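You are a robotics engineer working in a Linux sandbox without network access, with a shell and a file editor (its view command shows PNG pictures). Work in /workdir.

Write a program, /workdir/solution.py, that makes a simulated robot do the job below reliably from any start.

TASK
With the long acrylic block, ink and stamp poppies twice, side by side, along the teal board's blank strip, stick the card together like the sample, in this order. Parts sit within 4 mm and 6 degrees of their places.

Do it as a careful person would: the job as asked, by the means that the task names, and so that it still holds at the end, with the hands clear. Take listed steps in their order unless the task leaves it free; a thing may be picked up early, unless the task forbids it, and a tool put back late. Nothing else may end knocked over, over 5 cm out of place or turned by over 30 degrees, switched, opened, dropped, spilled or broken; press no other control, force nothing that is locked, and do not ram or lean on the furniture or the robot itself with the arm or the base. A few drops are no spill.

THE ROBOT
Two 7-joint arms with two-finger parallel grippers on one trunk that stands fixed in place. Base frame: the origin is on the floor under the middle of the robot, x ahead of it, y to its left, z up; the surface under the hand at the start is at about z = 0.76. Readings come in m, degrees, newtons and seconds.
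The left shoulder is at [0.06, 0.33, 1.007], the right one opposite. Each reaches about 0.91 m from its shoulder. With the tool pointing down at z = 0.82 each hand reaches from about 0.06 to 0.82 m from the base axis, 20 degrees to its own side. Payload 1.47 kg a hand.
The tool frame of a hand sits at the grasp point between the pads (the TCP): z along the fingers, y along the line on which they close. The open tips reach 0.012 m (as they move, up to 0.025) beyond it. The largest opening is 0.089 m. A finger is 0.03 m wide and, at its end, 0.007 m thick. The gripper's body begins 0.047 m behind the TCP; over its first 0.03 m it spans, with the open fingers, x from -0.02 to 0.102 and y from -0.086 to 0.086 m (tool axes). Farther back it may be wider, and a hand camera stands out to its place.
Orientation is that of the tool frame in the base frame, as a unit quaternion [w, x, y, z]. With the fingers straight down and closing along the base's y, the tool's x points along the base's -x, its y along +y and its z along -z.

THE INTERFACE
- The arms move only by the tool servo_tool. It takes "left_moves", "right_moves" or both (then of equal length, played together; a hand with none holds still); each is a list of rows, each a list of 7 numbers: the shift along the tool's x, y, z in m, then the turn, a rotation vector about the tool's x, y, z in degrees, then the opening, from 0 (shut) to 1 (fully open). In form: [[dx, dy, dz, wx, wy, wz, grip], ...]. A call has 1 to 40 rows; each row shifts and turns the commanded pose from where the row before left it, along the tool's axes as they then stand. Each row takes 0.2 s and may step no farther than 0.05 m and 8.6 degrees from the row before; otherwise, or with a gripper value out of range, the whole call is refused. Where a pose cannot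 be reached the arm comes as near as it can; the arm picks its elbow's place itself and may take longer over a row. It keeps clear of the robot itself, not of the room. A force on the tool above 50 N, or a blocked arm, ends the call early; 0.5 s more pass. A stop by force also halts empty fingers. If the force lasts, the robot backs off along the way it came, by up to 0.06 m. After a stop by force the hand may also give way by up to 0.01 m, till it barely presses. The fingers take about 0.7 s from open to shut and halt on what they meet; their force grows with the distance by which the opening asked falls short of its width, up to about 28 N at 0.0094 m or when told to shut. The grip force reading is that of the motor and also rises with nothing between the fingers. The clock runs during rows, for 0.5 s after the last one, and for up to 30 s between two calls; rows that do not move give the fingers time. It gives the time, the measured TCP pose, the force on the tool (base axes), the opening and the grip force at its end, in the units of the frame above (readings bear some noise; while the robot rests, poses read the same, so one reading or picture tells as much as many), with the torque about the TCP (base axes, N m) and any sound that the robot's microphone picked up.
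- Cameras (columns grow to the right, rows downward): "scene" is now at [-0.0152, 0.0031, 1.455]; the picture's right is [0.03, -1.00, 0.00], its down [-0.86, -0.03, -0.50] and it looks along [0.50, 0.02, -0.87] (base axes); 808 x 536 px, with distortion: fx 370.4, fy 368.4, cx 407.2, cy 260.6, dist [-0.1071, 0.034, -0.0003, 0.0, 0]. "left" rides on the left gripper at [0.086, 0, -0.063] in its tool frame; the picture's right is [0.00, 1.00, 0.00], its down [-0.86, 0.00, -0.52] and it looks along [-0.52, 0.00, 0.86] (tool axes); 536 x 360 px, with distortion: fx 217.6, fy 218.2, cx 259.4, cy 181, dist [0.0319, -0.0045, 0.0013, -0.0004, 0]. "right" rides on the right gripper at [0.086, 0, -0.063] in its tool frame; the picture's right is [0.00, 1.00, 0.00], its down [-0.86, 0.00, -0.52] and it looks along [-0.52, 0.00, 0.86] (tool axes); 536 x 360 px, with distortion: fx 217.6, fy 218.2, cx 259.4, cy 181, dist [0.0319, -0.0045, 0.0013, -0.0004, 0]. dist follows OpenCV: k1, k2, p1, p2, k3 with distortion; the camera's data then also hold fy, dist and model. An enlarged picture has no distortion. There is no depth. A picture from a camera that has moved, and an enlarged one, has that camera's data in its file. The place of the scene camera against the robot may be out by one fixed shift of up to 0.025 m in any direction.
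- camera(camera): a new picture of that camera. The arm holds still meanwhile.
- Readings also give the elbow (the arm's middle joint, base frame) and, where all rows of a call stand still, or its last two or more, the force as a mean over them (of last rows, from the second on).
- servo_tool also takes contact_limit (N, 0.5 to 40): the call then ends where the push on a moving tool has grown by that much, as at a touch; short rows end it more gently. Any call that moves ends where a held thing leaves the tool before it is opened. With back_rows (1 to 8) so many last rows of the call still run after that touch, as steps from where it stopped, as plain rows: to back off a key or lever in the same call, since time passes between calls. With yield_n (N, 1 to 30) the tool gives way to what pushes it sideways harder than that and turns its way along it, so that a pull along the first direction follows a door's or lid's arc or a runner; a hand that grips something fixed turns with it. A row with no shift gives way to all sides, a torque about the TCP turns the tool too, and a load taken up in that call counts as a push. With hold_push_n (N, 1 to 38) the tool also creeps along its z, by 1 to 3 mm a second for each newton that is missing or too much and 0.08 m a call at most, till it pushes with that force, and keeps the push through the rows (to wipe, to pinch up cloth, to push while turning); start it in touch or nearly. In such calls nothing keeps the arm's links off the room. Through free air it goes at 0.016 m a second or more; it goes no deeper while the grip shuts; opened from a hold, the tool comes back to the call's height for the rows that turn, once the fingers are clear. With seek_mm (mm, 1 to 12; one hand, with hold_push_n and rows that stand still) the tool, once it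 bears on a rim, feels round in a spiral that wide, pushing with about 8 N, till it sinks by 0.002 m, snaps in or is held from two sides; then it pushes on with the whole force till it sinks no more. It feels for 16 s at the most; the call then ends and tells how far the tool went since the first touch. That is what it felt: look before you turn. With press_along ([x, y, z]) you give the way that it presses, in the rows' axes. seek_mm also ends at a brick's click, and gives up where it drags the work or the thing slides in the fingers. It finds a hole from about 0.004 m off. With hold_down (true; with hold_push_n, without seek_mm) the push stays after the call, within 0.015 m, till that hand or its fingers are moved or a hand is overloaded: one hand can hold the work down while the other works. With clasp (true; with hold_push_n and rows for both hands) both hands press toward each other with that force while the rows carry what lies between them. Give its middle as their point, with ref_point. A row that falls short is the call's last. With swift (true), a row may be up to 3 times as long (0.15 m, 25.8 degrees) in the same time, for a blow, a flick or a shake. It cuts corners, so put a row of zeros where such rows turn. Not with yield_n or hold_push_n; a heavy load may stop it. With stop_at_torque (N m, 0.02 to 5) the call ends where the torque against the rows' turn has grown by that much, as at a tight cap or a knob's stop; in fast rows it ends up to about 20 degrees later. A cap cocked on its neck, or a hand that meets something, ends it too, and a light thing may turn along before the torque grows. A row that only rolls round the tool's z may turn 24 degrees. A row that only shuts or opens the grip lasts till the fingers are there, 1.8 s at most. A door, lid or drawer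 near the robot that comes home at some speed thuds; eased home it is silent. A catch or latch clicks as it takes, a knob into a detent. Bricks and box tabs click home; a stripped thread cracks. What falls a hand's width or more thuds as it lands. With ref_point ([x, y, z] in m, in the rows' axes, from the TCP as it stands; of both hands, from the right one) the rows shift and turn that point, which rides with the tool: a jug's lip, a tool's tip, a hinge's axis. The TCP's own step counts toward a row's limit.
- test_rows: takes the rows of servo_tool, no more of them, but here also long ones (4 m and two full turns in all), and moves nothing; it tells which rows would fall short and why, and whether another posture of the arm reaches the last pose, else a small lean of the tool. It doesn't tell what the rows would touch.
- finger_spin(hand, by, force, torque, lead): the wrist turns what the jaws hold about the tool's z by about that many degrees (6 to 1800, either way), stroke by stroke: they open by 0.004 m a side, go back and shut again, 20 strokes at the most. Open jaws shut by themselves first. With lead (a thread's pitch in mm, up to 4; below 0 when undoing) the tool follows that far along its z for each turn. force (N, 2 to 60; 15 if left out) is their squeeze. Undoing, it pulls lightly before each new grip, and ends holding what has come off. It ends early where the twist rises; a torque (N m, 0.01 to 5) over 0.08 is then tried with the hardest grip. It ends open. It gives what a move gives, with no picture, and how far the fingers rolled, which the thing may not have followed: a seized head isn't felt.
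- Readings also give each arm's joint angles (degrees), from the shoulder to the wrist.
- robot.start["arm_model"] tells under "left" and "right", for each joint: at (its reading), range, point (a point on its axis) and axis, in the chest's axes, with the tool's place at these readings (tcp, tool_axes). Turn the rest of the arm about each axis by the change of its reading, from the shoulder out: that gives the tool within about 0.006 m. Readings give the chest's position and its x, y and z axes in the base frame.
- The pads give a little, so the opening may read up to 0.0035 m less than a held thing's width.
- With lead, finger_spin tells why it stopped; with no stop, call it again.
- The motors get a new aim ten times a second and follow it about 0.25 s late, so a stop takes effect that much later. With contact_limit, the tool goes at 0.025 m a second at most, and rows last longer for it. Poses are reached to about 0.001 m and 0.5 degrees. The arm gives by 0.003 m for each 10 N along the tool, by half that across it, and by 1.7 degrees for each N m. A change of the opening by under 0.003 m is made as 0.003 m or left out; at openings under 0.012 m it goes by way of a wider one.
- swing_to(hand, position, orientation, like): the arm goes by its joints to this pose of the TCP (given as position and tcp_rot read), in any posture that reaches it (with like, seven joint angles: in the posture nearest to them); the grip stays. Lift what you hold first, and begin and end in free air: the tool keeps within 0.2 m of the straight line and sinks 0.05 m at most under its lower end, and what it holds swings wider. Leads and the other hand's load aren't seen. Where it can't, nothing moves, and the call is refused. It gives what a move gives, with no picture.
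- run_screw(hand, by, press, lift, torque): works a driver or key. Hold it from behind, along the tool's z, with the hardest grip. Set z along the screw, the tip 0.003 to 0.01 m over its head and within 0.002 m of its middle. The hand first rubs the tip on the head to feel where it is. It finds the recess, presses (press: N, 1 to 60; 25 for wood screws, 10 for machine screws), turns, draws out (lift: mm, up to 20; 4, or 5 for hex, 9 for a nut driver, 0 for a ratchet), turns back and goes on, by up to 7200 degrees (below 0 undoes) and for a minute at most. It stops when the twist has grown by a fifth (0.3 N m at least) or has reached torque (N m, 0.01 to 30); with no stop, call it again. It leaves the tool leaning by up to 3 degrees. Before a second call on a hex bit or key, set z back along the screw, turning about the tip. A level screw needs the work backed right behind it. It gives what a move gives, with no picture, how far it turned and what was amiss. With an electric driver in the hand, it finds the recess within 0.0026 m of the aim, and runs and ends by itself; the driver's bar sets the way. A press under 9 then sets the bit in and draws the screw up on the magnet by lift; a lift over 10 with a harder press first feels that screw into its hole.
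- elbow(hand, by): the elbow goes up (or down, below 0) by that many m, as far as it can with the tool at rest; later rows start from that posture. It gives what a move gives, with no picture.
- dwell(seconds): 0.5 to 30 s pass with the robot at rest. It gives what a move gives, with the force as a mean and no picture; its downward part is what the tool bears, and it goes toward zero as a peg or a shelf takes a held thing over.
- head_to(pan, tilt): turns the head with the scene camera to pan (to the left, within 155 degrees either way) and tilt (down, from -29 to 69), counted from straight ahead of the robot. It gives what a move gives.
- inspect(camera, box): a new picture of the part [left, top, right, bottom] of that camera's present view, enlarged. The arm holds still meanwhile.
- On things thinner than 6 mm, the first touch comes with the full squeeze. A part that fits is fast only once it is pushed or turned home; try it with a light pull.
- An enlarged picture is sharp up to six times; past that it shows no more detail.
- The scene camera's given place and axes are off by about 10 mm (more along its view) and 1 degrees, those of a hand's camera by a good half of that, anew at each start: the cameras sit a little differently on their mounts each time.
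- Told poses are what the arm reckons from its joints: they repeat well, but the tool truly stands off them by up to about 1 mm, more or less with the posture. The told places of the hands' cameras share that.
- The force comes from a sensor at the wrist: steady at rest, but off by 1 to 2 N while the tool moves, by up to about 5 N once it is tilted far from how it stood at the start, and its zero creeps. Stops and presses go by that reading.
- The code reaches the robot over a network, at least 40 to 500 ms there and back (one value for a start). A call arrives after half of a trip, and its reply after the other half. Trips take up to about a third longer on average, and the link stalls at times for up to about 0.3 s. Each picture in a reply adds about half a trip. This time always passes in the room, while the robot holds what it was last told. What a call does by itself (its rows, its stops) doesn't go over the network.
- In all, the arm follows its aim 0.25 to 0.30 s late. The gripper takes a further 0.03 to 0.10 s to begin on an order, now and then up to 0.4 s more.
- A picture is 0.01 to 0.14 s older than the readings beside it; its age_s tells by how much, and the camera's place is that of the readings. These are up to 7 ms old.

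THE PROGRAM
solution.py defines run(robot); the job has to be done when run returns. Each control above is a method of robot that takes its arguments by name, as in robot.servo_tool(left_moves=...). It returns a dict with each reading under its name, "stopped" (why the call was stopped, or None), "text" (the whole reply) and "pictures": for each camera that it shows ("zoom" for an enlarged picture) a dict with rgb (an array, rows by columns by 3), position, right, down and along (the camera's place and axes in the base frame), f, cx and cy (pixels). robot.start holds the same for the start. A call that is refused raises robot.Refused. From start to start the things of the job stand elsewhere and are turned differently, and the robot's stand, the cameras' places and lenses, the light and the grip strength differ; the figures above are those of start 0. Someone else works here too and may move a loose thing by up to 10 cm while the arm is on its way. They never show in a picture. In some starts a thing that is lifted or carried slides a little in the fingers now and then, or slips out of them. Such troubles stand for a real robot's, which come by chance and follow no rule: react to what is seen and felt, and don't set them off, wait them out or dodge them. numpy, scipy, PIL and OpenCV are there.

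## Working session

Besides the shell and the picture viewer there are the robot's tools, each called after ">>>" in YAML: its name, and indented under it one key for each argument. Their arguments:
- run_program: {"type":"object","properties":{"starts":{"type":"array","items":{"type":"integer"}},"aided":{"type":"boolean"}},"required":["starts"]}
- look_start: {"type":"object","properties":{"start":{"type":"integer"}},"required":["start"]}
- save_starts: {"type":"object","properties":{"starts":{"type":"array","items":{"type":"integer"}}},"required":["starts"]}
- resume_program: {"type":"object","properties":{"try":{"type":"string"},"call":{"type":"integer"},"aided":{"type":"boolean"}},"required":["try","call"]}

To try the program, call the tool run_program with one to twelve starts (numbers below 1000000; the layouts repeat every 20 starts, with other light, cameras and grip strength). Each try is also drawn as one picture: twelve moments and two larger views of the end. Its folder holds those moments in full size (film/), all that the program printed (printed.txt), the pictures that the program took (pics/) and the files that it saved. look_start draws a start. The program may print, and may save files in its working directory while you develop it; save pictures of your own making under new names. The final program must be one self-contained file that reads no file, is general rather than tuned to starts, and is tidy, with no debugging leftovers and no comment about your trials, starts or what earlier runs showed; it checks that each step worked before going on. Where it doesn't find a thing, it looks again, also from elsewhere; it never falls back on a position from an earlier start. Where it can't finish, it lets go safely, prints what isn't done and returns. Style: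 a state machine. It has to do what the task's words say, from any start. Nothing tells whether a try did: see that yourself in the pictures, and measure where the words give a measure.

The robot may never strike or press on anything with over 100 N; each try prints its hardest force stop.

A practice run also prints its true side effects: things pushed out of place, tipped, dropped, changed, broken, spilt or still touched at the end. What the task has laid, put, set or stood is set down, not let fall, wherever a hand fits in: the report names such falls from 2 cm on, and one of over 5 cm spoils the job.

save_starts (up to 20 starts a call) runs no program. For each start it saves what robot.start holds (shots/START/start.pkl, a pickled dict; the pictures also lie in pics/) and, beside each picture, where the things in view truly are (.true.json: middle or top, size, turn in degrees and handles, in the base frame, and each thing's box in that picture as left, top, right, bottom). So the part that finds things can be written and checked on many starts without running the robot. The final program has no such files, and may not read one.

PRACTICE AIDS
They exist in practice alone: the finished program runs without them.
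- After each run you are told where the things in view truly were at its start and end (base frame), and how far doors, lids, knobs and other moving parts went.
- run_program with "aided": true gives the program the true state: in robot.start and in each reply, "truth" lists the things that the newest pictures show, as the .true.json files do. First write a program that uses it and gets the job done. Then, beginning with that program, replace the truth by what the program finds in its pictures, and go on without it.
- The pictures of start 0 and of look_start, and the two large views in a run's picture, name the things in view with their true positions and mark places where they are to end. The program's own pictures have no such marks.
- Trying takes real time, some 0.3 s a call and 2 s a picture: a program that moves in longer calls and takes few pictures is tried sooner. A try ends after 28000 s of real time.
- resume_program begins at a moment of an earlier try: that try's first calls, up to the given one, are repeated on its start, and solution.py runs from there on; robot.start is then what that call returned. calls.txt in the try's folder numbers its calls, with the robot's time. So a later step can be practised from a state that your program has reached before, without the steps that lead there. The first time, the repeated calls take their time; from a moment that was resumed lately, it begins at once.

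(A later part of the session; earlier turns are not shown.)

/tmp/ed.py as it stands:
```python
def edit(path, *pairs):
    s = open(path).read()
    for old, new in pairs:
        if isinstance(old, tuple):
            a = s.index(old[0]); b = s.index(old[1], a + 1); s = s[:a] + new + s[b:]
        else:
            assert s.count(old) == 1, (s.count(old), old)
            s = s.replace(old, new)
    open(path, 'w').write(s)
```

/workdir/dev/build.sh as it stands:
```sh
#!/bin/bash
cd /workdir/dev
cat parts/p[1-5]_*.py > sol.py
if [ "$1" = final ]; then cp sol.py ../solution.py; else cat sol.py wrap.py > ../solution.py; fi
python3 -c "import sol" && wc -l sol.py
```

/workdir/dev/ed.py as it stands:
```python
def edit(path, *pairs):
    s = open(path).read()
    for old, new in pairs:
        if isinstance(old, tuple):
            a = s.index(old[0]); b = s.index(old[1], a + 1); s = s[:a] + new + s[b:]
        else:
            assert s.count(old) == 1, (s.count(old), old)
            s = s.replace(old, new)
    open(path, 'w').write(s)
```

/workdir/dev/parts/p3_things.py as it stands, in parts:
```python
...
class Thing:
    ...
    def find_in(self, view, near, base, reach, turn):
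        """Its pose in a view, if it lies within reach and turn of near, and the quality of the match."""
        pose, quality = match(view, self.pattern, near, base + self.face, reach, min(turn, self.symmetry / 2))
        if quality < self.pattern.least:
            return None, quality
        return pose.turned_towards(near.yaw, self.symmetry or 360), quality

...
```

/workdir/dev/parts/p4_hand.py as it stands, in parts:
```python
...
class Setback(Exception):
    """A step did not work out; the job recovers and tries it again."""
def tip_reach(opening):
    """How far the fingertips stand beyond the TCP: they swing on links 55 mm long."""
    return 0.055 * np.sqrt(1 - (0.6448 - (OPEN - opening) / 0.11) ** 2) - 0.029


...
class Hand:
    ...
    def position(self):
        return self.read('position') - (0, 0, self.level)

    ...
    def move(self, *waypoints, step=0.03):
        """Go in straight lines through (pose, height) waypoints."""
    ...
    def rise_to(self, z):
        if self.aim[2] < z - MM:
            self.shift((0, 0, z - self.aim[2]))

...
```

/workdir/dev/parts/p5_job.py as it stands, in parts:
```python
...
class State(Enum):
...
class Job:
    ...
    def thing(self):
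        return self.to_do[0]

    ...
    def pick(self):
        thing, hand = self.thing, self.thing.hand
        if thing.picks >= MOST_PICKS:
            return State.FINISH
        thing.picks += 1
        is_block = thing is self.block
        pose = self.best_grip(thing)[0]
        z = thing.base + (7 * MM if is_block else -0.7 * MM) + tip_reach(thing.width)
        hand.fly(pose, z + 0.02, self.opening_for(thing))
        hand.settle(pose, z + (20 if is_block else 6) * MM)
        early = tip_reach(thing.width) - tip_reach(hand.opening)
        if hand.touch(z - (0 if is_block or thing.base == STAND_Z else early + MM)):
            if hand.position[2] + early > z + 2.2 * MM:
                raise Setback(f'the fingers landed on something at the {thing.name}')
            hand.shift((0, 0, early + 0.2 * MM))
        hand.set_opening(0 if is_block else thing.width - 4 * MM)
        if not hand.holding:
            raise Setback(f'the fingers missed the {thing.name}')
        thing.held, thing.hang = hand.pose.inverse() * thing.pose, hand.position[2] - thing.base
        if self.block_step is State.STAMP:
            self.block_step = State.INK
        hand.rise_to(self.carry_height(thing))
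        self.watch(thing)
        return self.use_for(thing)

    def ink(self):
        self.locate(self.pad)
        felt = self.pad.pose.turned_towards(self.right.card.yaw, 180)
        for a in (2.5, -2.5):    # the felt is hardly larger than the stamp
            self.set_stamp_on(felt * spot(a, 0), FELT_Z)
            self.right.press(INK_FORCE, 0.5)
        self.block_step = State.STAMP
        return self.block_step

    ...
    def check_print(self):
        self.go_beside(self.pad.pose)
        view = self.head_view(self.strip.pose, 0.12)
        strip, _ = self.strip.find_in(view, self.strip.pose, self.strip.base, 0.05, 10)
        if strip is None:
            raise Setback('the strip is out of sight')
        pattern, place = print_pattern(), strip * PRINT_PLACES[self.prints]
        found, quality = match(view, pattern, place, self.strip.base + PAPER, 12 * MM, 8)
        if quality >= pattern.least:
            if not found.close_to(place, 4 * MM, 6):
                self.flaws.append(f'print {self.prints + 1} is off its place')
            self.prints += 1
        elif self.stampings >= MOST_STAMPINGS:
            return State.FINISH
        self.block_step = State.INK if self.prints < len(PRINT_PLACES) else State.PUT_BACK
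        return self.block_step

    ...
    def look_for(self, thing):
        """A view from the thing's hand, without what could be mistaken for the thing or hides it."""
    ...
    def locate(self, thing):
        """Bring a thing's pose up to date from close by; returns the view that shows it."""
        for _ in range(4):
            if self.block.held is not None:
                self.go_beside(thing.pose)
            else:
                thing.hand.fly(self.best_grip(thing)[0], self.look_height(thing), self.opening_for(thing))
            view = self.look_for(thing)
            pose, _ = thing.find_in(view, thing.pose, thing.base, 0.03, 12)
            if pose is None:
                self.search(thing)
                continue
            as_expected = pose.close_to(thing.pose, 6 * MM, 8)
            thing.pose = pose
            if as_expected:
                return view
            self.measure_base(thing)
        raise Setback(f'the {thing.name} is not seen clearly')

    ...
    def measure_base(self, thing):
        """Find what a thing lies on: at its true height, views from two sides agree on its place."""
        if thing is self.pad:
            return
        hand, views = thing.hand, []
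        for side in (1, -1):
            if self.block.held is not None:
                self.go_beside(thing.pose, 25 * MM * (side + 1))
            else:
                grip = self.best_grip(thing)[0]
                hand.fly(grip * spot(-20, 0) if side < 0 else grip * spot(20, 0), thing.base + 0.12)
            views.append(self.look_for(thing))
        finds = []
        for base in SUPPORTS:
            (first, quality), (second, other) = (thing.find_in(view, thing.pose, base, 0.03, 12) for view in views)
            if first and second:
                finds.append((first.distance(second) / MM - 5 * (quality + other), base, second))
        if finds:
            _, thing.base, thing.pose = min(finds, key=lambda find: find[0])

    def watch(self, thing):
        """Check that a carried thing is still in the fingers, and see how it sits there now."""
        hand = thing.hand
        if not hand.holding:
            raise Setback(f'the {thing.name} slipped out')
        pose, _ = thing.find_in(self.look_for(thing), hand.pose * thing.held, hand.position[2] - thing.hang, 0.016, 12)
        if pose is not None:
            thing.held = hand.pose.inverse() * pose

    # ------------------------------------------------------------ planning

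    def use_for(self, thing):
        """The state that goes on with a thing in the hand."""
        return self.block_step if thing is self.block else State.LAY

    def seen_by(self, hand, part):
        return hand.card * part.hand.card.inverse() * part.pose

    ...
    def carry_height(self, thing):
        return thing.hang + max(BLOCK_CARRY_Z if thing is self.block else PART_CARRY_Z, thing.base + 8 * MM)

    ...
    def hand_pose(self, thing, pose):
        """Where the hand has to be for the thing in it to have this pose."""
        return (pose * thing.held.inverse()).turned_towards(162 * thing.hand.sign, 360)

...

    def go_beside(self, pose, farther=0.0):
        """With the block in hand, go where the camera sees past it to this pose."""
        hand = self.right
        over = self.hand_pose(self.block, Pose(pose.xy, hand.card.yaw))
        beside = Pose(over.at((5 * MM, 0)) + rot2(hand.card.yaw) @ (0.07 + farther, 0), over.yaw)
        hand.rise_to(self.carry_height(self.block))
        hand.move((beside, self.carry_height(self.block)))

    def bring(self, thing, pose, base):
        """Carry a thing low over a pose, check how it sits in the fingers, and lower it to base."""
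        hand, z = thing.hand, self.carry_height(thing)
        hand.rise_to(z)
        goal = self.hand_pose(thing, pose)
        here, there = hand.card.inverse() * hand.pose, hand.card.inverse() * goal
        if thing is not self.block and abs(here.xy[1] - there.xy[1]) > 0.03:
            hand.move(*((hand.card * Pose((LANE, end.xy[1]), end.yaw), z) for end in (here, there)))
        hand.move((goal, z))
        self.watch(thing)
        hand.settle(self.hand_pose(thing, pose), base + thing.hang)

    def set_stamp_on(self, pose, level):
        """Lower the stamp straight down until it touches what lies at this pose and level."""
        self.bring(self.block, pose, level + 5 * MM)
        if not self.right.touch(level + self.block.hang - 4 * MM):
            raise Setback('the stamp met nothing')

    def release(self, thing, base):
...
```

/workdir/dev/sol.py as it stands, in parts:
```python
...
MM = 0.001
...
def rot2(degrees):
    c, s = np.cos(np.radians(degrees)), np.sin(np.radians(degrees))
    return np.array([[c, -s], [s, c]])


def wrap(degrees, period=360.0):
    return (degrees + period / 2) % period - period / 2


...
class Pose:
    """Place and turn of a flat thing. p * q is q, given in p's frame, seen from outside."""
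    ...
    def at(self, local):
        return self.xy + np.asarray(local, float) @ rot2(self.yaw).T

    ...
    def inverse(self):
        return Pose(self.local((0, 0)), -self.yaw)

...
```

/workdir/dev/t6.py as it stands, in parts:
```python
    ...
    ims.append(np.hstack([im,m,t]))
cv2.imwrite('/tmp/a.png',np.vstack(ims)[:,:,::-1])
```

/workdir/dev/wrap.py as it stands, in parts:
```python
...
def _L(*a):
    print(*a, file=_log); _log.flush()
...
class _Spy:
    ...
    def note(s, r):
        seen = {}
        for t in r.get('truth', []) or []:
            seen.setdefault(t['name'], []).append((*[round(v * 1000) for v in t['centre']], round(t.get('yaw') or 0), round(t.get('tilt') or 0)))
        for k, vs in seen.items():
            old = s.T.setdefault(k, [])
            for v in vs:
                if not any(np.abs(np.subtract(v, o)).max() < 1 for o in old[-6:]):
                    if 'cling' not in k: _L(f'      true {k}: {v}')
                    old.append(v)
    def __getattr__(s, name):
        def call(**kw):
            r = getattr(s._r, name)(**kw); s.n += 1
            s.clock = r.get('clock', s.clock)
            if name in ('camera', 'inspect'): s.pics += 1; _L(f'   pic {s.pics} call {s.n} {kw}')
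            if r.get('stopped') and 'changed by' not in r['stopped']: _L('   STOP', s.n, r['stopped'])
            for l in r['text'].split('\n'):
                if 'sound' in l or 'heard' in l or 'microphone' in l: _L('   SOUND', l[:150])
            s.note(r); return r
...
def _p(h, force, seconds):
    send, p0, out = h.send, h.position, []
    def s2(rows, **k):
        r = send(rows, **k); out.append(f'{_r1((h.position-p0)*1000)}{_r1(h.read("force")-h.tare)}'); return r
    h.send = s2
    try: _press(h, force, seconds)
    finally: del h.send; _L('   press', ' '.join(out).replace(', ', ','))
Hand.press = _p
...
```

```bash
cd /workdir; head -130 runs/011_start0/log.txt | cut -c1-260
```

```text
      true long acrylic block: (509, -301, 772, 161, 0)
      true blank strip: (287, -112, 780, -90, 0)
      true red dotted border: (365, -112, 780, -90, 0)
      true red dotted border: (407, -112, 780, -90, 0)
      true green banner: (403, 220, 780, -90, 0)
      true red paper poppy: (343, 258, 780, -90, 0)
      true orange paper poppy: (343, 186, 780, -90, 0)
      true black poppy centre: (279, 258, 781, -90, 0)
      true black poppy centre: (279, 186, 781, -90, 0)
      true black ink pad: (371, -318, 769, 0, 0)
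      true sample card easel: (404, 60, 831, -90, 0)
      true teal layout board: (335, 60, 769, -90, 0)
      true cream card base: (295, 60, 772, -90, 0)
      true grid paper: (636, 98, 763, 0, 0)
SURVEY  call 0 t 0 cpu 1
      true stamp scrub pad: (545, -500, 767, -93, 0)
      true plate of the stamping platform: (576, 620, 775, 0, 0)
      true stamping platform: (588, 620, 770, -90, 0)
      true stamp cleaner spray trigger: (498, -620, 940, 0, 0)
      true stamp cleaner spray: (525, -635, 872, -30, 0)
   pic 1 call 5 {'camera': 'scene'}
   match teal (280.2,56.9,0.5) rel (-169.8,56.9,0.5) q 0.64
   pic 2 call 6 {'camera': 'scene'}
   pic 3 call 7 {'camera': 'scene', 'box': [462, 175, 667, 331]}
   see acrylic block (483.2,-283.4,-108.9) q 0.59 near (433.6,-311.7,0.5) base 760.0 card (199.9,-342.2,-109.5)
   pic 4 call 8 {'camera': 'scene'}
   pic 5 call 9 {'camera': 'scene', 'box': [462, 175, 667, 331]}
   see ink pad (354.2,-302.4,0.8) q 0.87 near (433.6,-311.7,0.5) base 760.0 card (70.8,-360.0,0.3)
CALIBRATE acrylic block call 9 t 6.3 cpu 3
   pic 6 call 11 {'camera': 'left'}
   match pale (299.2,59.5,-0.6) rel (19.0,2.4,-1.2) q 0.93
   touch True at [289.8, 59.4, 796.9] tip 771.6 low 777.9 F [-0.3, 0.0, 1.1]
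   pic 7 call 17 {'camera': 'left'}
   match pale (298.6,59.5,-0.5) rel (-0.6,-0.0,0.1) q 0.84
   pic 8 call 20 {'camera': 'left'}
   match pale (299.2,59.5,-0.5) rel (0.0,0.0,0.1) q 0.91
   pic 9 call 23 {'camera': 'left'}
   match pale (295.3,64.7,-0.5) rel (-4.0,5.1,0.1) q 0.89
   pic 10 call 26 {'camera': 'left'}
   match pale (295.0,54.6,-0.5) rel (-4.1,-5.0,0.1) q 0.89
   cal left (293.9,59.8,-0.5) level -1.0 fix [4.1, 0.6, 3.9, 4.9, 3.8, 1.8]
   pic 11 call 30 {'camera': 'right'}
   match pale (285.2,58.2,0.0) rel (-8.6,-1.6,0.5) q 0.97
      true white card strip: (652, 95, 765, 0, 0)
      true folded white card base: (654, 122, 764, 0, 0)
   touch True at [273.6, 57.6, 797.7] tip 772.4 low 777.9 F [0.1, 0.2, 0.9]
   pic 12 call 36 {'camera': 'right'}
   match pale (284.6,58.2,0.0) rel (-0.6,0.0,0.0) q 0.92
   pic 13 call 39 {'camera': 'right'}
   match pale (284.6,58.1,0.0) rel (-0.6,-0.1,0.0) q 0.97
   pic 14 call 42 {'camera': 'right'}
   match pale (290.8,67.8,0.0) rel (5.6,9.6,0.0) q 0.92
   pic 15 call 45 {'camera': 'right'}
   match pale (293.3,50.9,0.0) rel (8.1,-7.4,0.0) q 0.97
   cal right (293.6,59.6,-0.0) level -0.2 fix [9.5, -2.1, -4.2, -6.0, -2.3, -2.0]
      true sponge: (680, -430, 776, 0, 0)
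   pic 16 call 48 {'camera': 'right'}
   see ink pad (370.6,-320.6,-0.1) q 0.90 near (364.2,-300.4,0.3) base 760.0 card (77.1,-380.2,-0.0)
   pic 17 call 51 {'camera': 'right'}
   see ink pad (370.4,-320.6,0.2) q 0.91 near (370.6,-320.6,-0.1) base 760.0 card (77.0,-380.2,0.2)
FIND acrylic block call 51 t 82.0 cpu 8
      true black ink pad lid: (746, -295, 766, -82, 0)
   pic 18 call 54 {'camera': 'right'}
   see acrylic block (508.4,-301.0,-109.0) q 0.77 near (493.4,-282.6,-109.5) base 760.0 card (215.0,-360.6,-109.0)
   pic 19 call 57 {'camera': 'right'}
   pic 20 call 60 {'camera': 'right'}
   see acrylic block (508.1,-301.2,-109.0) q 0.77 near (508.4,-301.0,-109.0) base 760.0 card (214.6,-360.8,-109.0)
   see acrylic block (508.1,-301.2,-109.0) q 0.77 near (508.4,-301.0,-109.0) base 760.0 card (214.6,-360.8,-109.0)
   see acrylic block (511.5,-303.3,-108.5) q 0.55 near (508.4,-301.0,-109.0) base 771.0 card (218.0,-362.9,-108.5)
   see acrylic block (513.7,-304.1,-109.1) q 0.57 near (508.4,-301.0,-109.0) base 771.0 card (220.2,-363.7,-109.0)
   see acrylic block (511.8,-303.6,-108.0) q 0.51 near (508.4,-301.0,-109.0) base 772.6 card (218.3,-363.1,-107.9)
   see acrylic block (514.4,-304.3,-109.0) q 0.52 near (508.4,-301.0,-109.0) base 772.6 card (220.9,-363.9,-109.0)
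   see acrylic block None q 0.45 near (508.4,-301.0,-109.0) base 775.0
   see acrylic block (515.8,-304.8,-108.0) q 0.46 near (508.4,-301.0,-109.0) base 775.0 card (222.3,-364.4,-107.9)
   see acrylic block None q 0.37 near (508.4,-301.0,-109.0) base 778.8
   see acrylic block None q 0.36 near (508.4,-301.0,-109.0) base 778.8
   see acrylic block None q 0.33 near (508.4,-301.0,-109.0) base 781.2
   see acrylic block None q 0.32 near (508.4,-301.0,-109.0) base 781.2
   pic 21 call 63 {'camera': 'right'}
   see acrylic block (508.2,-300.9,-109.0) q 0.70 near (508.1,-301.2,-109.0) base 760.0 card (214.7,-360.5,-109.0)
PICK acrylic block call 63 t 100.9 cpu 11
   settle off [-0.1, -0.6, -0.2] yaw 0.3 n 68 j7 24.0
   touch False at [508.5, -301.5, 789.6] tip 776.5 low 789.0 F [0.0, 0.1, 0.0]
      true long acrylic block: (509, -301, 772, 160, 0)
   open 0.0 gap 59.2 gf 27.5 at [508.2, -300.9, 789.4] F [0.2, 0.1, 0.1]
      true long acrylic block: (509, -301, 812, 160, 0)
   pic 22 call 72 {'camera': 'right'}
   see acrylic block (508.2,-301.1,-109.5) q 0.72 near (507.8,-300.6,-109.0) base 800.2 card (214.8,-360.7,-109.5)
   held (-0.6,0.3,89.6) hang 29.4 gap 59.2 gf 27.2
INK acrylic block call 72 t 111.4 cpu 12
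      true long acrylic block: (440, -324, 806, -90, 0)
   pic 23 call 74 {'camera': 'right'}
   see ink pad (367.9,-320.3,0.8) q 0.95 near (370.4,-320.6,0.2) base 760.0 card (74.4,-379.9,0.8)
      true long acrylic block: (370, -319, 805, -89, 0)
   pic 24 call 76 {'camera': 'right'}
   see acrylic block None q 0.34 near (370.3,-319.2,0.4) base 799.4
   held (-0.6,0.3,89.6) hang 29.4 gap 58.8 gf 27.9
      true long acrylic block: (370, -319, 790, -89, 0)
      true black ink pad: (372, -318, 769, 0, 0)
      true long acrylic block: (371, -320, 790, -89, 0)
      true black ink pad: (371, -318, 769, 1, 0)
      true long acrylic block: (370, -320, 790, -89, 0)
   settle off [0.0, 0.2, 0.5] yaw -0.1 n 80 j7 -92.7
      true long acrylic block: (369, -320, 790, -89, 0)
      true black ink pad: (370, -318, 769, 1, 0)
   touch True at [369.6, -320.7, 813.0] tip 790.9 low 803.4 F [-1.0, -0.2, -3.8]
      true black ink pad: (369, -318, 769, 1, 0)
   press [0.1,-0.1,-0.1][-1.7,-0.3,-0.7] [0.1,0.0,-0.1][-1.1,-0.8,1.4] [0.2,0.0,-0.1][-2.9,-0.2,6.6] [0.7,0.1,-0.1][-3.1,-0.5,8.5] [1.1,0.1,0.0][-3.7,-0.6,12.5] [1.2,0.1,0.0][-1.6,-0.5,11.5] [1.3,0.1,-0.1][-3.1,3.0,14.7] [-0.7,-0.1,0.0][-0.7,-0.2,-4.8]
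      true long acrylic block: (369, -320, 806, -89, 0)
      true long acrylic block: (365, -320, 806, -89, 0)
   pic 25 call 95 {'camera': 'right'}
   see acrylic block None q 0.35 near (365.9,-320.3,0.9) base 800.3
   held (-0.6,0.3,89.6) hang 29.4 gap 58.8 gf 27.7
      true long acrylic block: (365, -320, 790, -89, 0)
   settle off [0.0, -0.3, 0.5] yaw -0.1 n 99 j7 -92.8
   touch True at [364.9, -321.2, 812.9] tip 790.8 low 803.4 F [0.0, 0.1, -1.9]
      true long acrylic block: (365, -319, 790, -89, 0)
      true long acrylic block: (366, -319, 790, -89, 0)
      true black ink pad: (370, -317, 769, 1, 0)
      true long acrylic block: (367, -319, 790, -89, 0)
      true black ink pad: (371, -317, 769, 1, 0)
   press [0.2,0.7,-0.1][-0.1,-0.6,-0.1] [0.3,0.8,-0.1][-2.0,0.0,3.0] [1.2,1.0,0.0][-2.3,0.9,7.1] [2.0,1.1,-0.2][-2.6,-0.5,9.5] [2.3,1.1,-0.2][-2.8,3.2,12.3] [2.4,1.1,-0.2][-1.0,0.1,12.2] [2.5,1.2,-0.2][-2.3,0.1,15.0] [0.1,0.6,0.2][0.1,0.5,-4.0]
STAMP acrylic block call 111 t 156.1 cpu 13
      true long acrylic block: (365, -320, 807, -89, 0)
      true long acrylic block: (356, -116, 806, -90, 0)
   pic 26 call 114 {'camera': 'right'}
   see strip (285.8,-112.0,-0.0) q 0.98 near (285.5,-112.4,-0.0) base 778.8 card (-7.8,-171.7,0.0)
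      true long acrylic block: (287, -77, 807, -90, 0)
   pic 27 call 116 {'camera': 'right'}
   see acrylic block None q 0.19 near (287.6,-77.3,-0.1) base 800.7
```

```bash
cd /workdir; sed -n '131,235p' runs/011_start0/log.txt | grep -v "true black ink\|   pic" | cut -c1-250 | awk '/true long/{k=$7; if(k==p) next; p=k} {print}'; ls runs/011_start0/pics | head -8
```

```text
   held (-0.6,0.3,89.6) hang 29.4 gap 58.8 gf 28.2
      true long acrylic block: (286, -77, 793, -90, 0)
   settle off [0.4, 0.0, 0.6] yaw -0.0 n 120 j7 -50.3
   touch True at [284.9, -79.8, 816.4] tip 794.3 low 806.6 F [-2.2, 0.0, -6.4]
      true long acrylic block: (284, -79, 794, -90, 1)
   press [-0.1,0.0,-0.2][-3.0,-0.8,-2.6] [-0.2,0.0,-0.2][-1.6,-1.6,-0.4] [-0.3,0.0,-0.3][-3.4,-3.5,5.2] [-0.2,0.0,-0.3][-4.1,-4.4,7.8] [-0.3,0.0,-0.3][-3.8,-3.7,11.5] [-0.2,0.1,-0.3][-4.4,-4.7,14.3] [-0.2,0.0,-0.4][-4.3,-4.6,18.0] [-0.2,0.0,-0.4][-4.
CHECK_PRINT acrylic block call 134 t 184.2 cpu 14
      true long acrylic block: (284, -78, 806, -90, 1)
      true long acrylic block: (436, -324, 807, -90, 1)
   see strip (271.1,-101.5,0.2) q 0.83 near (285.8,-112.0,-0.0) base 778.8 card (-22.4,-161.1,0.2)
   match inked (271.0,-71.0,-0.2) rel (0.0,-3.0,-0.4) q 0.72
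INK acrylic block call 138 t 188.8 cpu 15
   see ink pad (365.6,-320.2,1.4) q 0.95 near (367.9,-320.3,0.8) base 760.0 card (72.2,-379.8,1.5)
      true long acrylic block: (366, -318, 808, -89, 1)
      true long acrylic block: (367, -318, 807, -89, 1)
   see acrylic block None q 0.37 near (366.7,-318.3,1.1) base 801.1
   held (-0.6,0.3,89.6) hang 29.4 gap 58.8 gf 27.9
      true long acrylic block: (368, -320, 790, -89, 1)
   settle off [0.3, 0.3, 0.4] yaw 0.1 n 146 j7 -92.3
   touch True at [367.1, -320.3, 813.1] tip 791.0 low 803.4 F [0.5, 0.2, -4.4]
   press [0.9,0.0,-0.3][0.5,-0.2,-1.0] [0.9,0.1,-0.4][-0.7,-0.8,2.3] [1.4,-0.1,-0.5][-0.9,1.2,6.2] [1.1,-0.1,-0.5][-2.8,-1.3,9.5] [1.2,0.0,-0.6][-3.8,-1.3,11.9] [1.2,0.0,-0.6][-3.2,1.8,13.5] [1.3,0.5,0.2][0.3,0.2,-4.5]
      true long acrylic block: (368, -319, 807, -88, 0)
   see acrylic block None q 0.37 near (363.9,-319.6,1.6) base 800.7
   held (-0.6,0.3,89.6) hang 29.4 gap 58.8 gf 27.7
      true long acrylic block: (364, -320, 790, -88, 0)
   settle off [0.5, -0.3, 0.4] yaw 0.1 n 164 j7 -92.2
   touch True at [363.3, -321.0, 812.9] tip 790.8 low 803.4 F [0.1, 0.0, -1.0]
   press [0.1,0.0,-0.2][-0.5,0.0,2.2] [0.3,0.1,-0.3][-1.3,0.2,5.5] [0.4,0.1,-0.3][-1.9,-0.7,9.6] [0.4,0.1,-0.3][-3.0,-1.0,11.9] [0.5,0.2,-0.3][-1.9,-1.4,10.9] [0.4,0.2,-0.4][-2.0,0.4,13.8] [-0.9,0.2,-0.3][0.3,0.4,-2.0]
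STAMP acrylic block call 175 t 231.8 cpu 16
      true long acrylic block: (362, -320, 807, -88, 0)
   see strip (285.4,-111.7,-0.0) q 0.98 near (285.8,-112.0,-0.0) base 778.8 card (-8.1,-171.3,0.0)
   see acrylic block None q 0.35 near (285.7,-144.4,-0.2) base 800.1
   held (-0.6,0.3,89.6) hang 29.4 gap 58.8 gf 27.3
      true long acrylic block: (285, -144, 793, -90, 0)
   settle off [0.4, 0.1, 0.5] yaw 0.3 n 184 j7 -61.5
   touch True at [285.3, -146.1, 815.9] tip 793.8 low 806.6 F [0.0, -0.6, -3.7]
   press [0.0,-0.1,-0.1][-0.7,-1.7,0.4] [0.1,-0.1,-0.1][-1.7,-2.3,3.0] [0.1,-0.1,-0.2][-4.4,-1.6,8.3] [0.1,-0.1,-0.2][-3.2,-2.8,10.0] [0.1,-0.1,-0.2][-4.6,-4.2,15.2] [0.1,-0.1,-0.2][-3.1,-5.5,17.2] [0.1,-0.2,-0.2][-4.5,-3.8,19.1] [-0.3,-0.3,0.1][0.1,
CHECK_PRINT acrylic block call 196 t 256.4 cpu 17
      true long acrylic block: (285, -146, 807, -89, 0)
      true long acrylic block: (435, -325, 806, -90, 1)
   see strip (271.3,-101.2,0.2) q 0.83 near (285.4,-111.7,-0.0) base 778.8 card (-22.2,-160.9,0.2)
   match inked (270.0,-135.3,-0.2) rel (-1.5,-0.6,-0.4) q 0.72
PUT_BACK acrylic block call 200 t 260.7 cpu 18
      true long acrylic block: (507, -301, 805, 161, 0)
      true red ink pad lid: (865, -265, 775, -87, 0)
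      true long acrylic block: (507, -300, 806, 161, 0)
   see acrylic block (510.7,-302.4,-108.2) q 0.56 near (507.1,-300.7,-109.1) base 799.0 card (217.2,-362.0,-108.2)
   held (-4.5,0.8,90.6) hang 29.4 gap 58.8 gf 27.4
      true long acrylic block: (504, -300, 785, 161, 0)
      true long acrylic block: (505, -299, 786, 161, 0)
      true long acrylic block: (505, -299, 787, 160, 0)
      true long acrylic block: (504, -299, 786, 161, 0)
   settle off [-0.6, -0.1, -0.6] yaw 0.2 n 206 j7 23.6
      true long acrylic block: (504, -300, 772, 161, 0)
   touch True at [503.9, -299.1, 794.7] tip 772.6 low 784.4 F [-0.5, 0.1, 2.4]
      true long acrylic block: (504, -300, 806, 161, 0)
      true green ink pad lid: (869, -350, 775, -92, 0)
   see acrylic block (498.2,-329.4,-109.1) q 0.51 near (498.2,-328.8,-109.1) base 800.1 card (204.8,-389.0,-109.1)
   held (-4.8,1.4,90.6) hang 29.4 gap 58.8 gf 27.4
      true long acrylic block: (494, -327, 786, 160, 0)
   settle off [0.2, -0.0, 0.0] yaw -0.2 n 213 j7 20.2
      true long acrylic block: (495, -327, 772, 160, 0)
   touch True at [495.0, -326.7, 794.6] tip 772.5 low 784.4 F [0.2, 0.2, 0.5]
      true long acrylic block: (495, -327, 807, 160, 0)
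      true long acrylic block: (514, -269, 806, 161, 0)
   see acrylic block (517.5,-271.9,-108.9) q 0.53 near (517.6,-271.6,-108.8) base 799.7 card (224.0,-331.4,-108.8)
000_left.json
000_left.png
000_right.json
000_right.png
000_scene.json
000_scene.png
006_scene.json
006_scene.png
```

```bash
cd /workdir; cat > dev/pics.py <<'E'
import sys,glob,cv2,numpy as np,os
d=sys.argv[1]; calls=[int(x) for x in sys.argv[2].split(',')]; w=int(sys.argv[3]) if len(sys.argv)>3 else 536; cols=int(sys.argv[4]) if len(sys.argv)>4 else 3
ims=[]
for c in calls:
    f=sorted(glob.glob(f'{d}/pics/{c+1:03d}_*.png'))[0]; im=cv2.imread(f); s=min(w/im.shape[1],w*0.672/im.shape[0])
    im=cv2.resize(im,None,fx=s,fy=s,interpolation=cv2.INTER_AREA); o=np.zeros((int(w*0.672)+1,w+1,3),np.uint8); o[:im.shape[0],:im.shape[1]]=im
    cv2.putText(o,str(c),(4,16),0,0.55,(0,255,255),2); ims.append(o)
while len(ims)%cols and len(ims)>cols: ims.append(ims[0]*0)
cv2.imwrite('/tmp/a.png',np.vstack([np.hstack(ims[i:i+cols]) for i in range(0,len(ims),cols)]))
E
grep "   pic" runs/011_start0/log.txt | sed -n '22,40p' | awk '{printf $4" "}'; ls runs/011_start0/pics | grep png | tr '\n' ' ' | cut -c1-700; python3 dev/pics.py runs/011_start0 72,76,74,114,116,200 536 3
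```

```text
72 74 76 95 114 116 137 138 140 142 160 178 180 199 200 202 211 219 227 000_left.png 000_right.png 000_scene.png 006_scene.png 007_scene.png 008_zoom.png 009_scene.png 010_zoom.png 012_left.png 020_left.png 024_left.png 028_left.png 032_left.png 037_right.png 045_right.png 048_right.png 052_right.png 057_right.png 061_right.png 064_right.png 068_right.png 072_right.png 075_right.png 079_right.png 090_right.png 092_right.png 095_right.png 116_right.png 138_right.png 140_right.png 164_scene.png 165_zoom.png 167_right.png 169_right.png 189_right.png 209_right.png 211_right.png 231_scene.png 232_zoom.png 234_right.png 244_right.png 252_right.png 261_right.png 269_right.png 278_right.png 288_right.png 297_right.png 304_right.png 314_right.png 325_right.png 333_right.Traceback (most recent call last):
  File "/workdir/dev/pics.py", line 5, in <module>
    f=sorted(glob.glob(f'{d}/pics/{c+1:03d}_*.png'))[0]; im=cv2.imread(f); s=min(w/im.shape[1],w*0.672/im.shape[0])
      ~~~~~~~~~~~~~~~~~~~~~~~~~~~~~~~~~~~~~~~~~~~~~~^^^
IndexError: list index out of range
```

View /tmp/a.png

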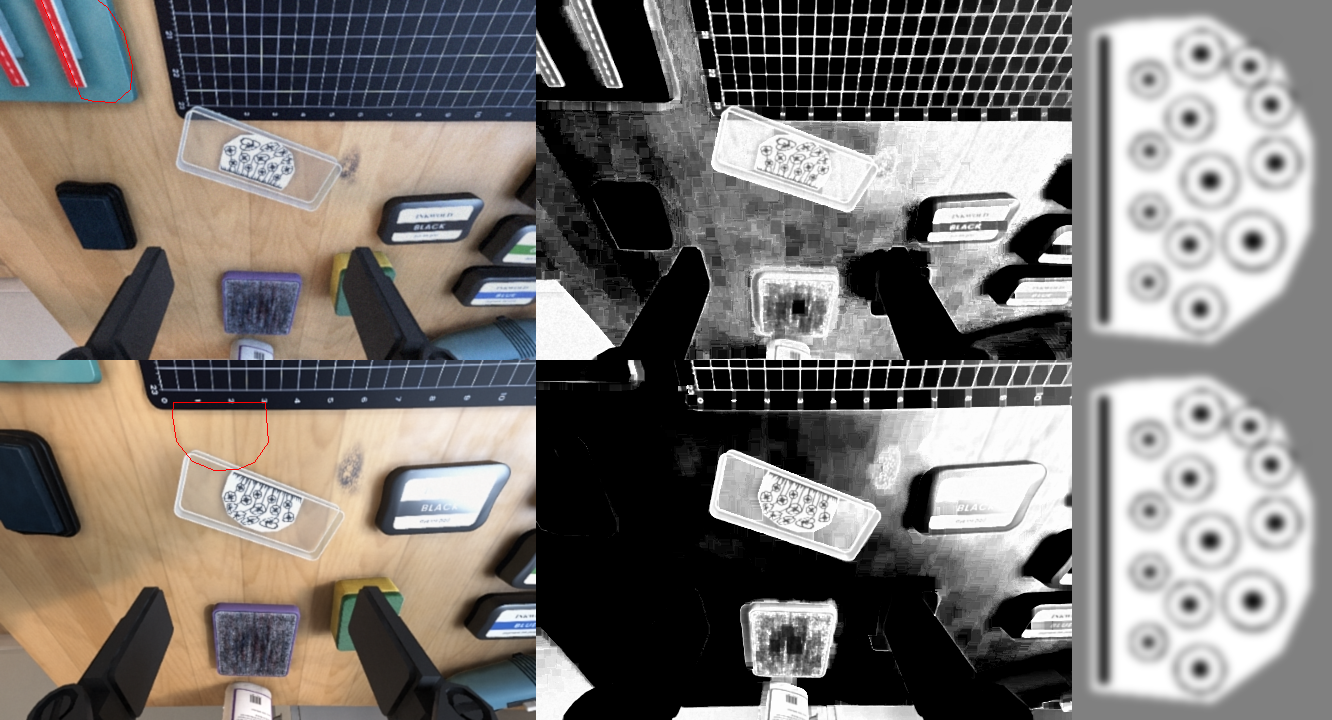

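```bash
cd /workdir; sed -i "s|f=sorted(glob.glob(f'{d}/pics/{c+1:03d}_\*.png'))\[0\]|f=sorted(glob.glob(f'{d}/pics/*.png'),key=lambda f:int(os.path.basename(f).split('_')[0]))[c+2]|" dev/pics.py; python3 dev/pics.py runs/011_start0 22,24,23,26,27,36 536 3
```

```text
(no output)
```

View /tmp/a.png

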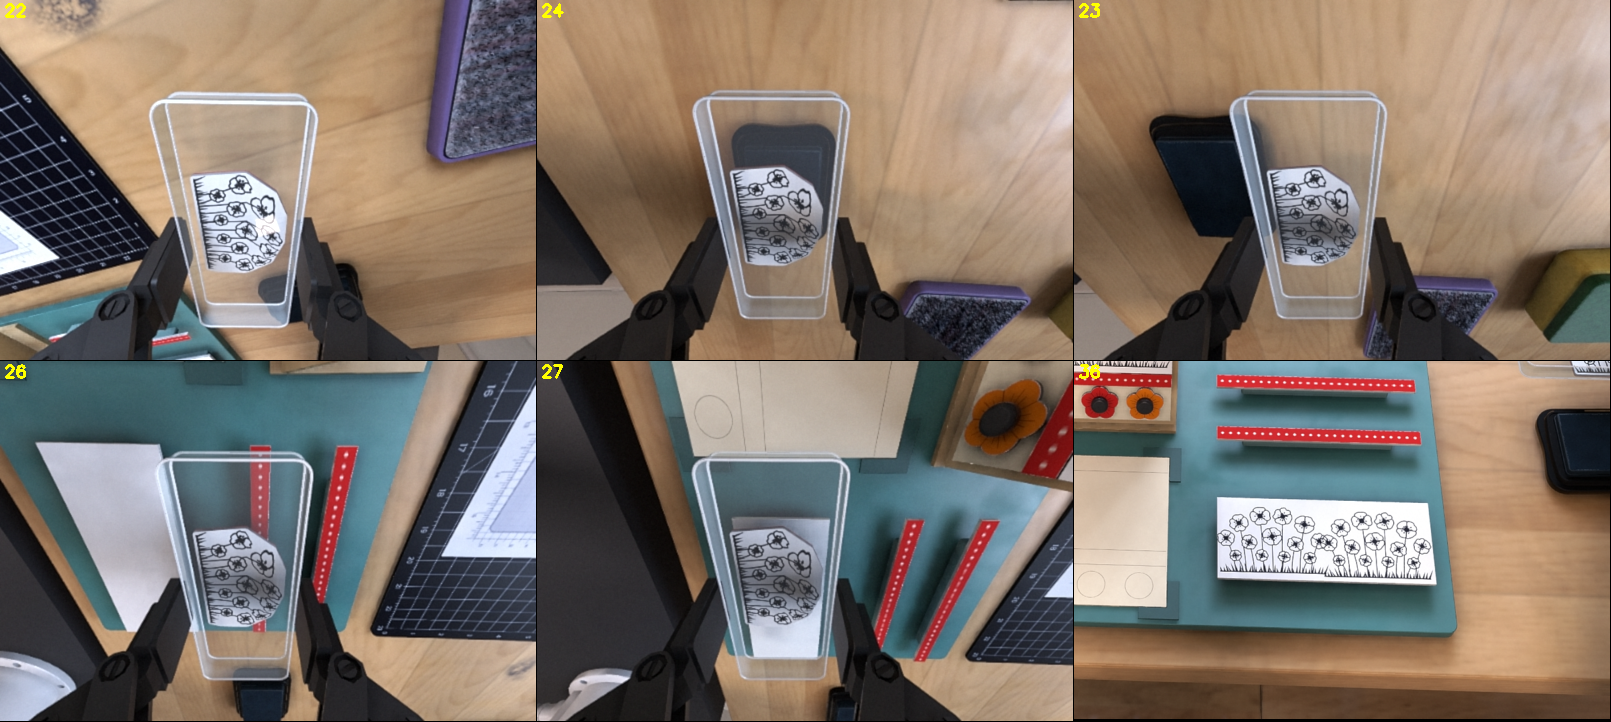

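```bash
cd /workdir/dev/parts; PYTHONPATH=.. python3 - <<'E'
from ed import edit
edit('p5_job.py',
 (("        pose, _ = thing.find_in(self.look_for(thing), hand.pose","    # ------------------------------------------------------------ planning"),'''        view, near, base = self.look_for(thing), hand.pose * thing.held, hand.position[2] - thing.hang
        pose, quality = thing.find_in(view, near, base, 0.016, 12)
        sunk = 0
        if thing.symmetry >= 180:    # on a long thing, its size in the picture tells how far it has slid out
            for trial in np.arange(1.5, 13 if thing is self.block else 4, 1.5) * MM:
                other, other_quality = thing.find_in(view, near, base - trial, 0.016, 12)
                if other_quality > quality + 0.005:
                    pose, quality, sunk = other, other_quality, trial
                elif pose is not None:
                    break
        if pose is not None:
            thing.held, thing.hang = hand.pose.inverse() * pose, thing.hang + sunk

'''),
 ("(7 * MM if is_block else","(4 * MM if is_block else"),
 ("        return self.block_step if thing is self.block else State.LAY\n",'''        if thing is not self.block:
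            return State.LAY
        barely_held = thing.hang - tip_reach(thing.width) > 12 * MM
        return State.PUT_BACK if barely_held else self.block_step
'''),
 ("        self.block_step = State.STAMP\n        return self.block_step","        self.block_step = State.STAMP\n        return self.use_for(self.block)"),
 ("else State.PUT_BACK\n        return self.block_step","else State.PUT_BACK\n        return self.use_for(self.block)"),
 ("        self.go_beside(self.pad.pose)\n","        self.go_beside(self.pad)\n"),
 ("self.go_beside(thing.pose)\n","self.go_beside(thing)\n"),("self.go_beside(thing.pose, 25 * MM * (side + 1))","self.go_beside(thing, 20 * MM * (side - 1))"),
 (("    def go_beside","    def bring"),'''    def go_beside(self, thing, farther=0.0):
        """With the block in hand, go where the camera sees past it to a thing."""
        hand = self.right
        over = self.hand_pose(self.block, Pose(thing.pose.xy, hand.card.yaw))
        aside = (0.09 if thing is self.pad else 0.07) + farther
        hand.rise_to(self.carry_height(self.block))
        hand.move((Pose(over.at((5 * MM, 0)) + rot2(hand.card.yaw) @ (aside, 0), over.yaw),
                   self.carry_height(self.block)))

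'''),
 ("            raise Setback('the stamp met nothing')\n","            raise Setback('the stamp met nothing')\n"),
 ("self.bring(self.block, pose, level + 5 * MM)","self.bring(self.block, pose, level + 6 * MM)"))
edit('../wrap.py',
 ("                    if 'cling' not in k: _L","                    if any(w in k for w in ('acrylic','blank strip','border','banner','poppy c','paper poppy','easel','teal','cream')) or k=='black ink pad': _L"),
 ("np.abs(np.subtract(v, o)).max() < 1 for","np.abs(np.subtract(v, o)).max() < (1 if 'acrylic' not in k and 'pad' not in k else 3) for"),
 ("_L(f'   pic {s.pics} call {s.n} {kw}')","_L(f'   pic {s.pics} call {s.n}')"),
 ("_L('   press', ' '.join(out).replace(', ', ','))","_L('   press', len(out), ' '.join(out[-2:]).replace(', ', ','))"))
E
../build.sh
```

```text
1126 sol.py
```

>>> run_program:
  starts: [0]
  aided: true

```text
start 0: the program ran to its end; ended at 727 s after 548 calls; force stops 0; side effects: none; picture: runs/012_start0/film.png
truly, at the start (base frame, m): long acrylic block middle [0.509, -0.301, 0.772], turned 161.0 degrees; blank strip middle [0.287, -0.112, 0.78], turned -90.0 degrees; red dotted border middle [0.365, -0.112, 0.78], turned -90.0 degrees; red dotted border middle [0.407, -0.112, 0.78], turned -90.0 degrees; green banner middle [0.403, 0.22, 0.78], turned -90.0 degrees; red paper poppy middle [0.343, 0.258, 0.78], turned -90.0 degrees; orange paper poppy middle [0.343, 0.186, 0.78], turned -90.0 degrees; black poppy centre middle [0.279, 0.258, 0.781], turned -90.0 degrees; black poppy centre middle [0.279, 0.186, 0.781], turned -90.0 degrees; black ink pad middle [0.371, -0.318, 0.769], turned 0.0 degrees; poppy field cling stamp middle [0.509, -0.301, 0.762],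 turned -19.0 degrees; sample card easel middle [0.404, 0.06, 0.831], turned -90.0 degrees; teal layout board middle [0.335, 0.06, 0.769], turned -90.0 degrees; cream card base middle [0.295, 0.06, 0.772], turned -90.0 degrees; dragonfly cling stamp middle [0.646, 0.248, 0.767], turned -79.0 degrees; grid paper middle [0.636, 0.098, 0.763], its own corners [[0.497, 0.314, 0.763], [0.496, -0.118, 0.763], [0.775, -0.119, 0.763], [0.776, 0.313, 0.763]], 100% lying open
truly, at the end (base frame, m): long acrylic block middle [0.509, -0.301, 0.772], turned 161.0 degrees; blank strip middle [0.306, 0.102, 0.779], turned -83.0 degrees; red dotted border middle [0.271, 0.055, 0.777], turned -88.0 degrees; red dotted border middle [0.299, 0.058, 0.778], turned -90.0 degrees; green banner middle [0.403, 0.22, 0.78], turned -90.0 degrees; red paper poppy middle [0.343, 0.258, 0.78], turned -90.0 degrees; orange paper poppy middle [0.342, 0.186, 0.78], turned -90.0 degrees; black poppy centre middle [0.279, 0.258, 0.781], turned -90.0 degrees; black poppy centre middle [0.278, 0.186, 0.781], turned -90.0 degrees; stamp cleaner spray trigger middle [0.498, -0.62, 0.94], turned to -0.0 degrees (shut 0.0, open 20.0); stamp cleaner spray middle [0.525, -0.635, 0.872], turned -30.0 degrees; black ink pad middle [0.371, -0.315, 0.769], turned 1.0 degrees; stamp scrub pad middle [0.545, -0.5, 0.767], turned -93.0 degrees; plate of the stamping platform middle [0.576, 0.62, 0.775], turned to -0.2 degrees (shut 0.0, open 108.0); butterfly cling stamp middle [0.58, 0.62, 0.77], turned 90.0 degrees; poppy field cling stamp middle [0.509, -0.301, 0.762], turned -19.0 degrees
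truly, parts that move: plate of the stamping platform turns from 0 (shut) to 108 (open) degrees: -0.2 at the start, -0.2 to -0.2 on the way, -0.2 at the end; stamp cleaner spray trigger turns from 0 (shut) to 20 (open) degrees: -0 at the start, -0 to -0 on the way, -0 at the end
lay: stopped in row 10 (right hand): the held thing left the tool; the commanded pose is now the measured one
pick: the fingers missed the upper border
pick: the fingers missed the upper border
pick: the fingers landed on something at the upper border
pick: the fingers missed the upper border
pick: the fingers missed the upper border
pick: the fingers missed the upper border
pick: the fingers missed the upper border
Not done: the upper border is not stuck on; the orange poppy is not stuck on; the red poppy is not stuck on; the banner is not stuck on; the orange poppy's centre is not stuck on; the red poppy's centre is not stuck on; the strip is stuck off its place.
```

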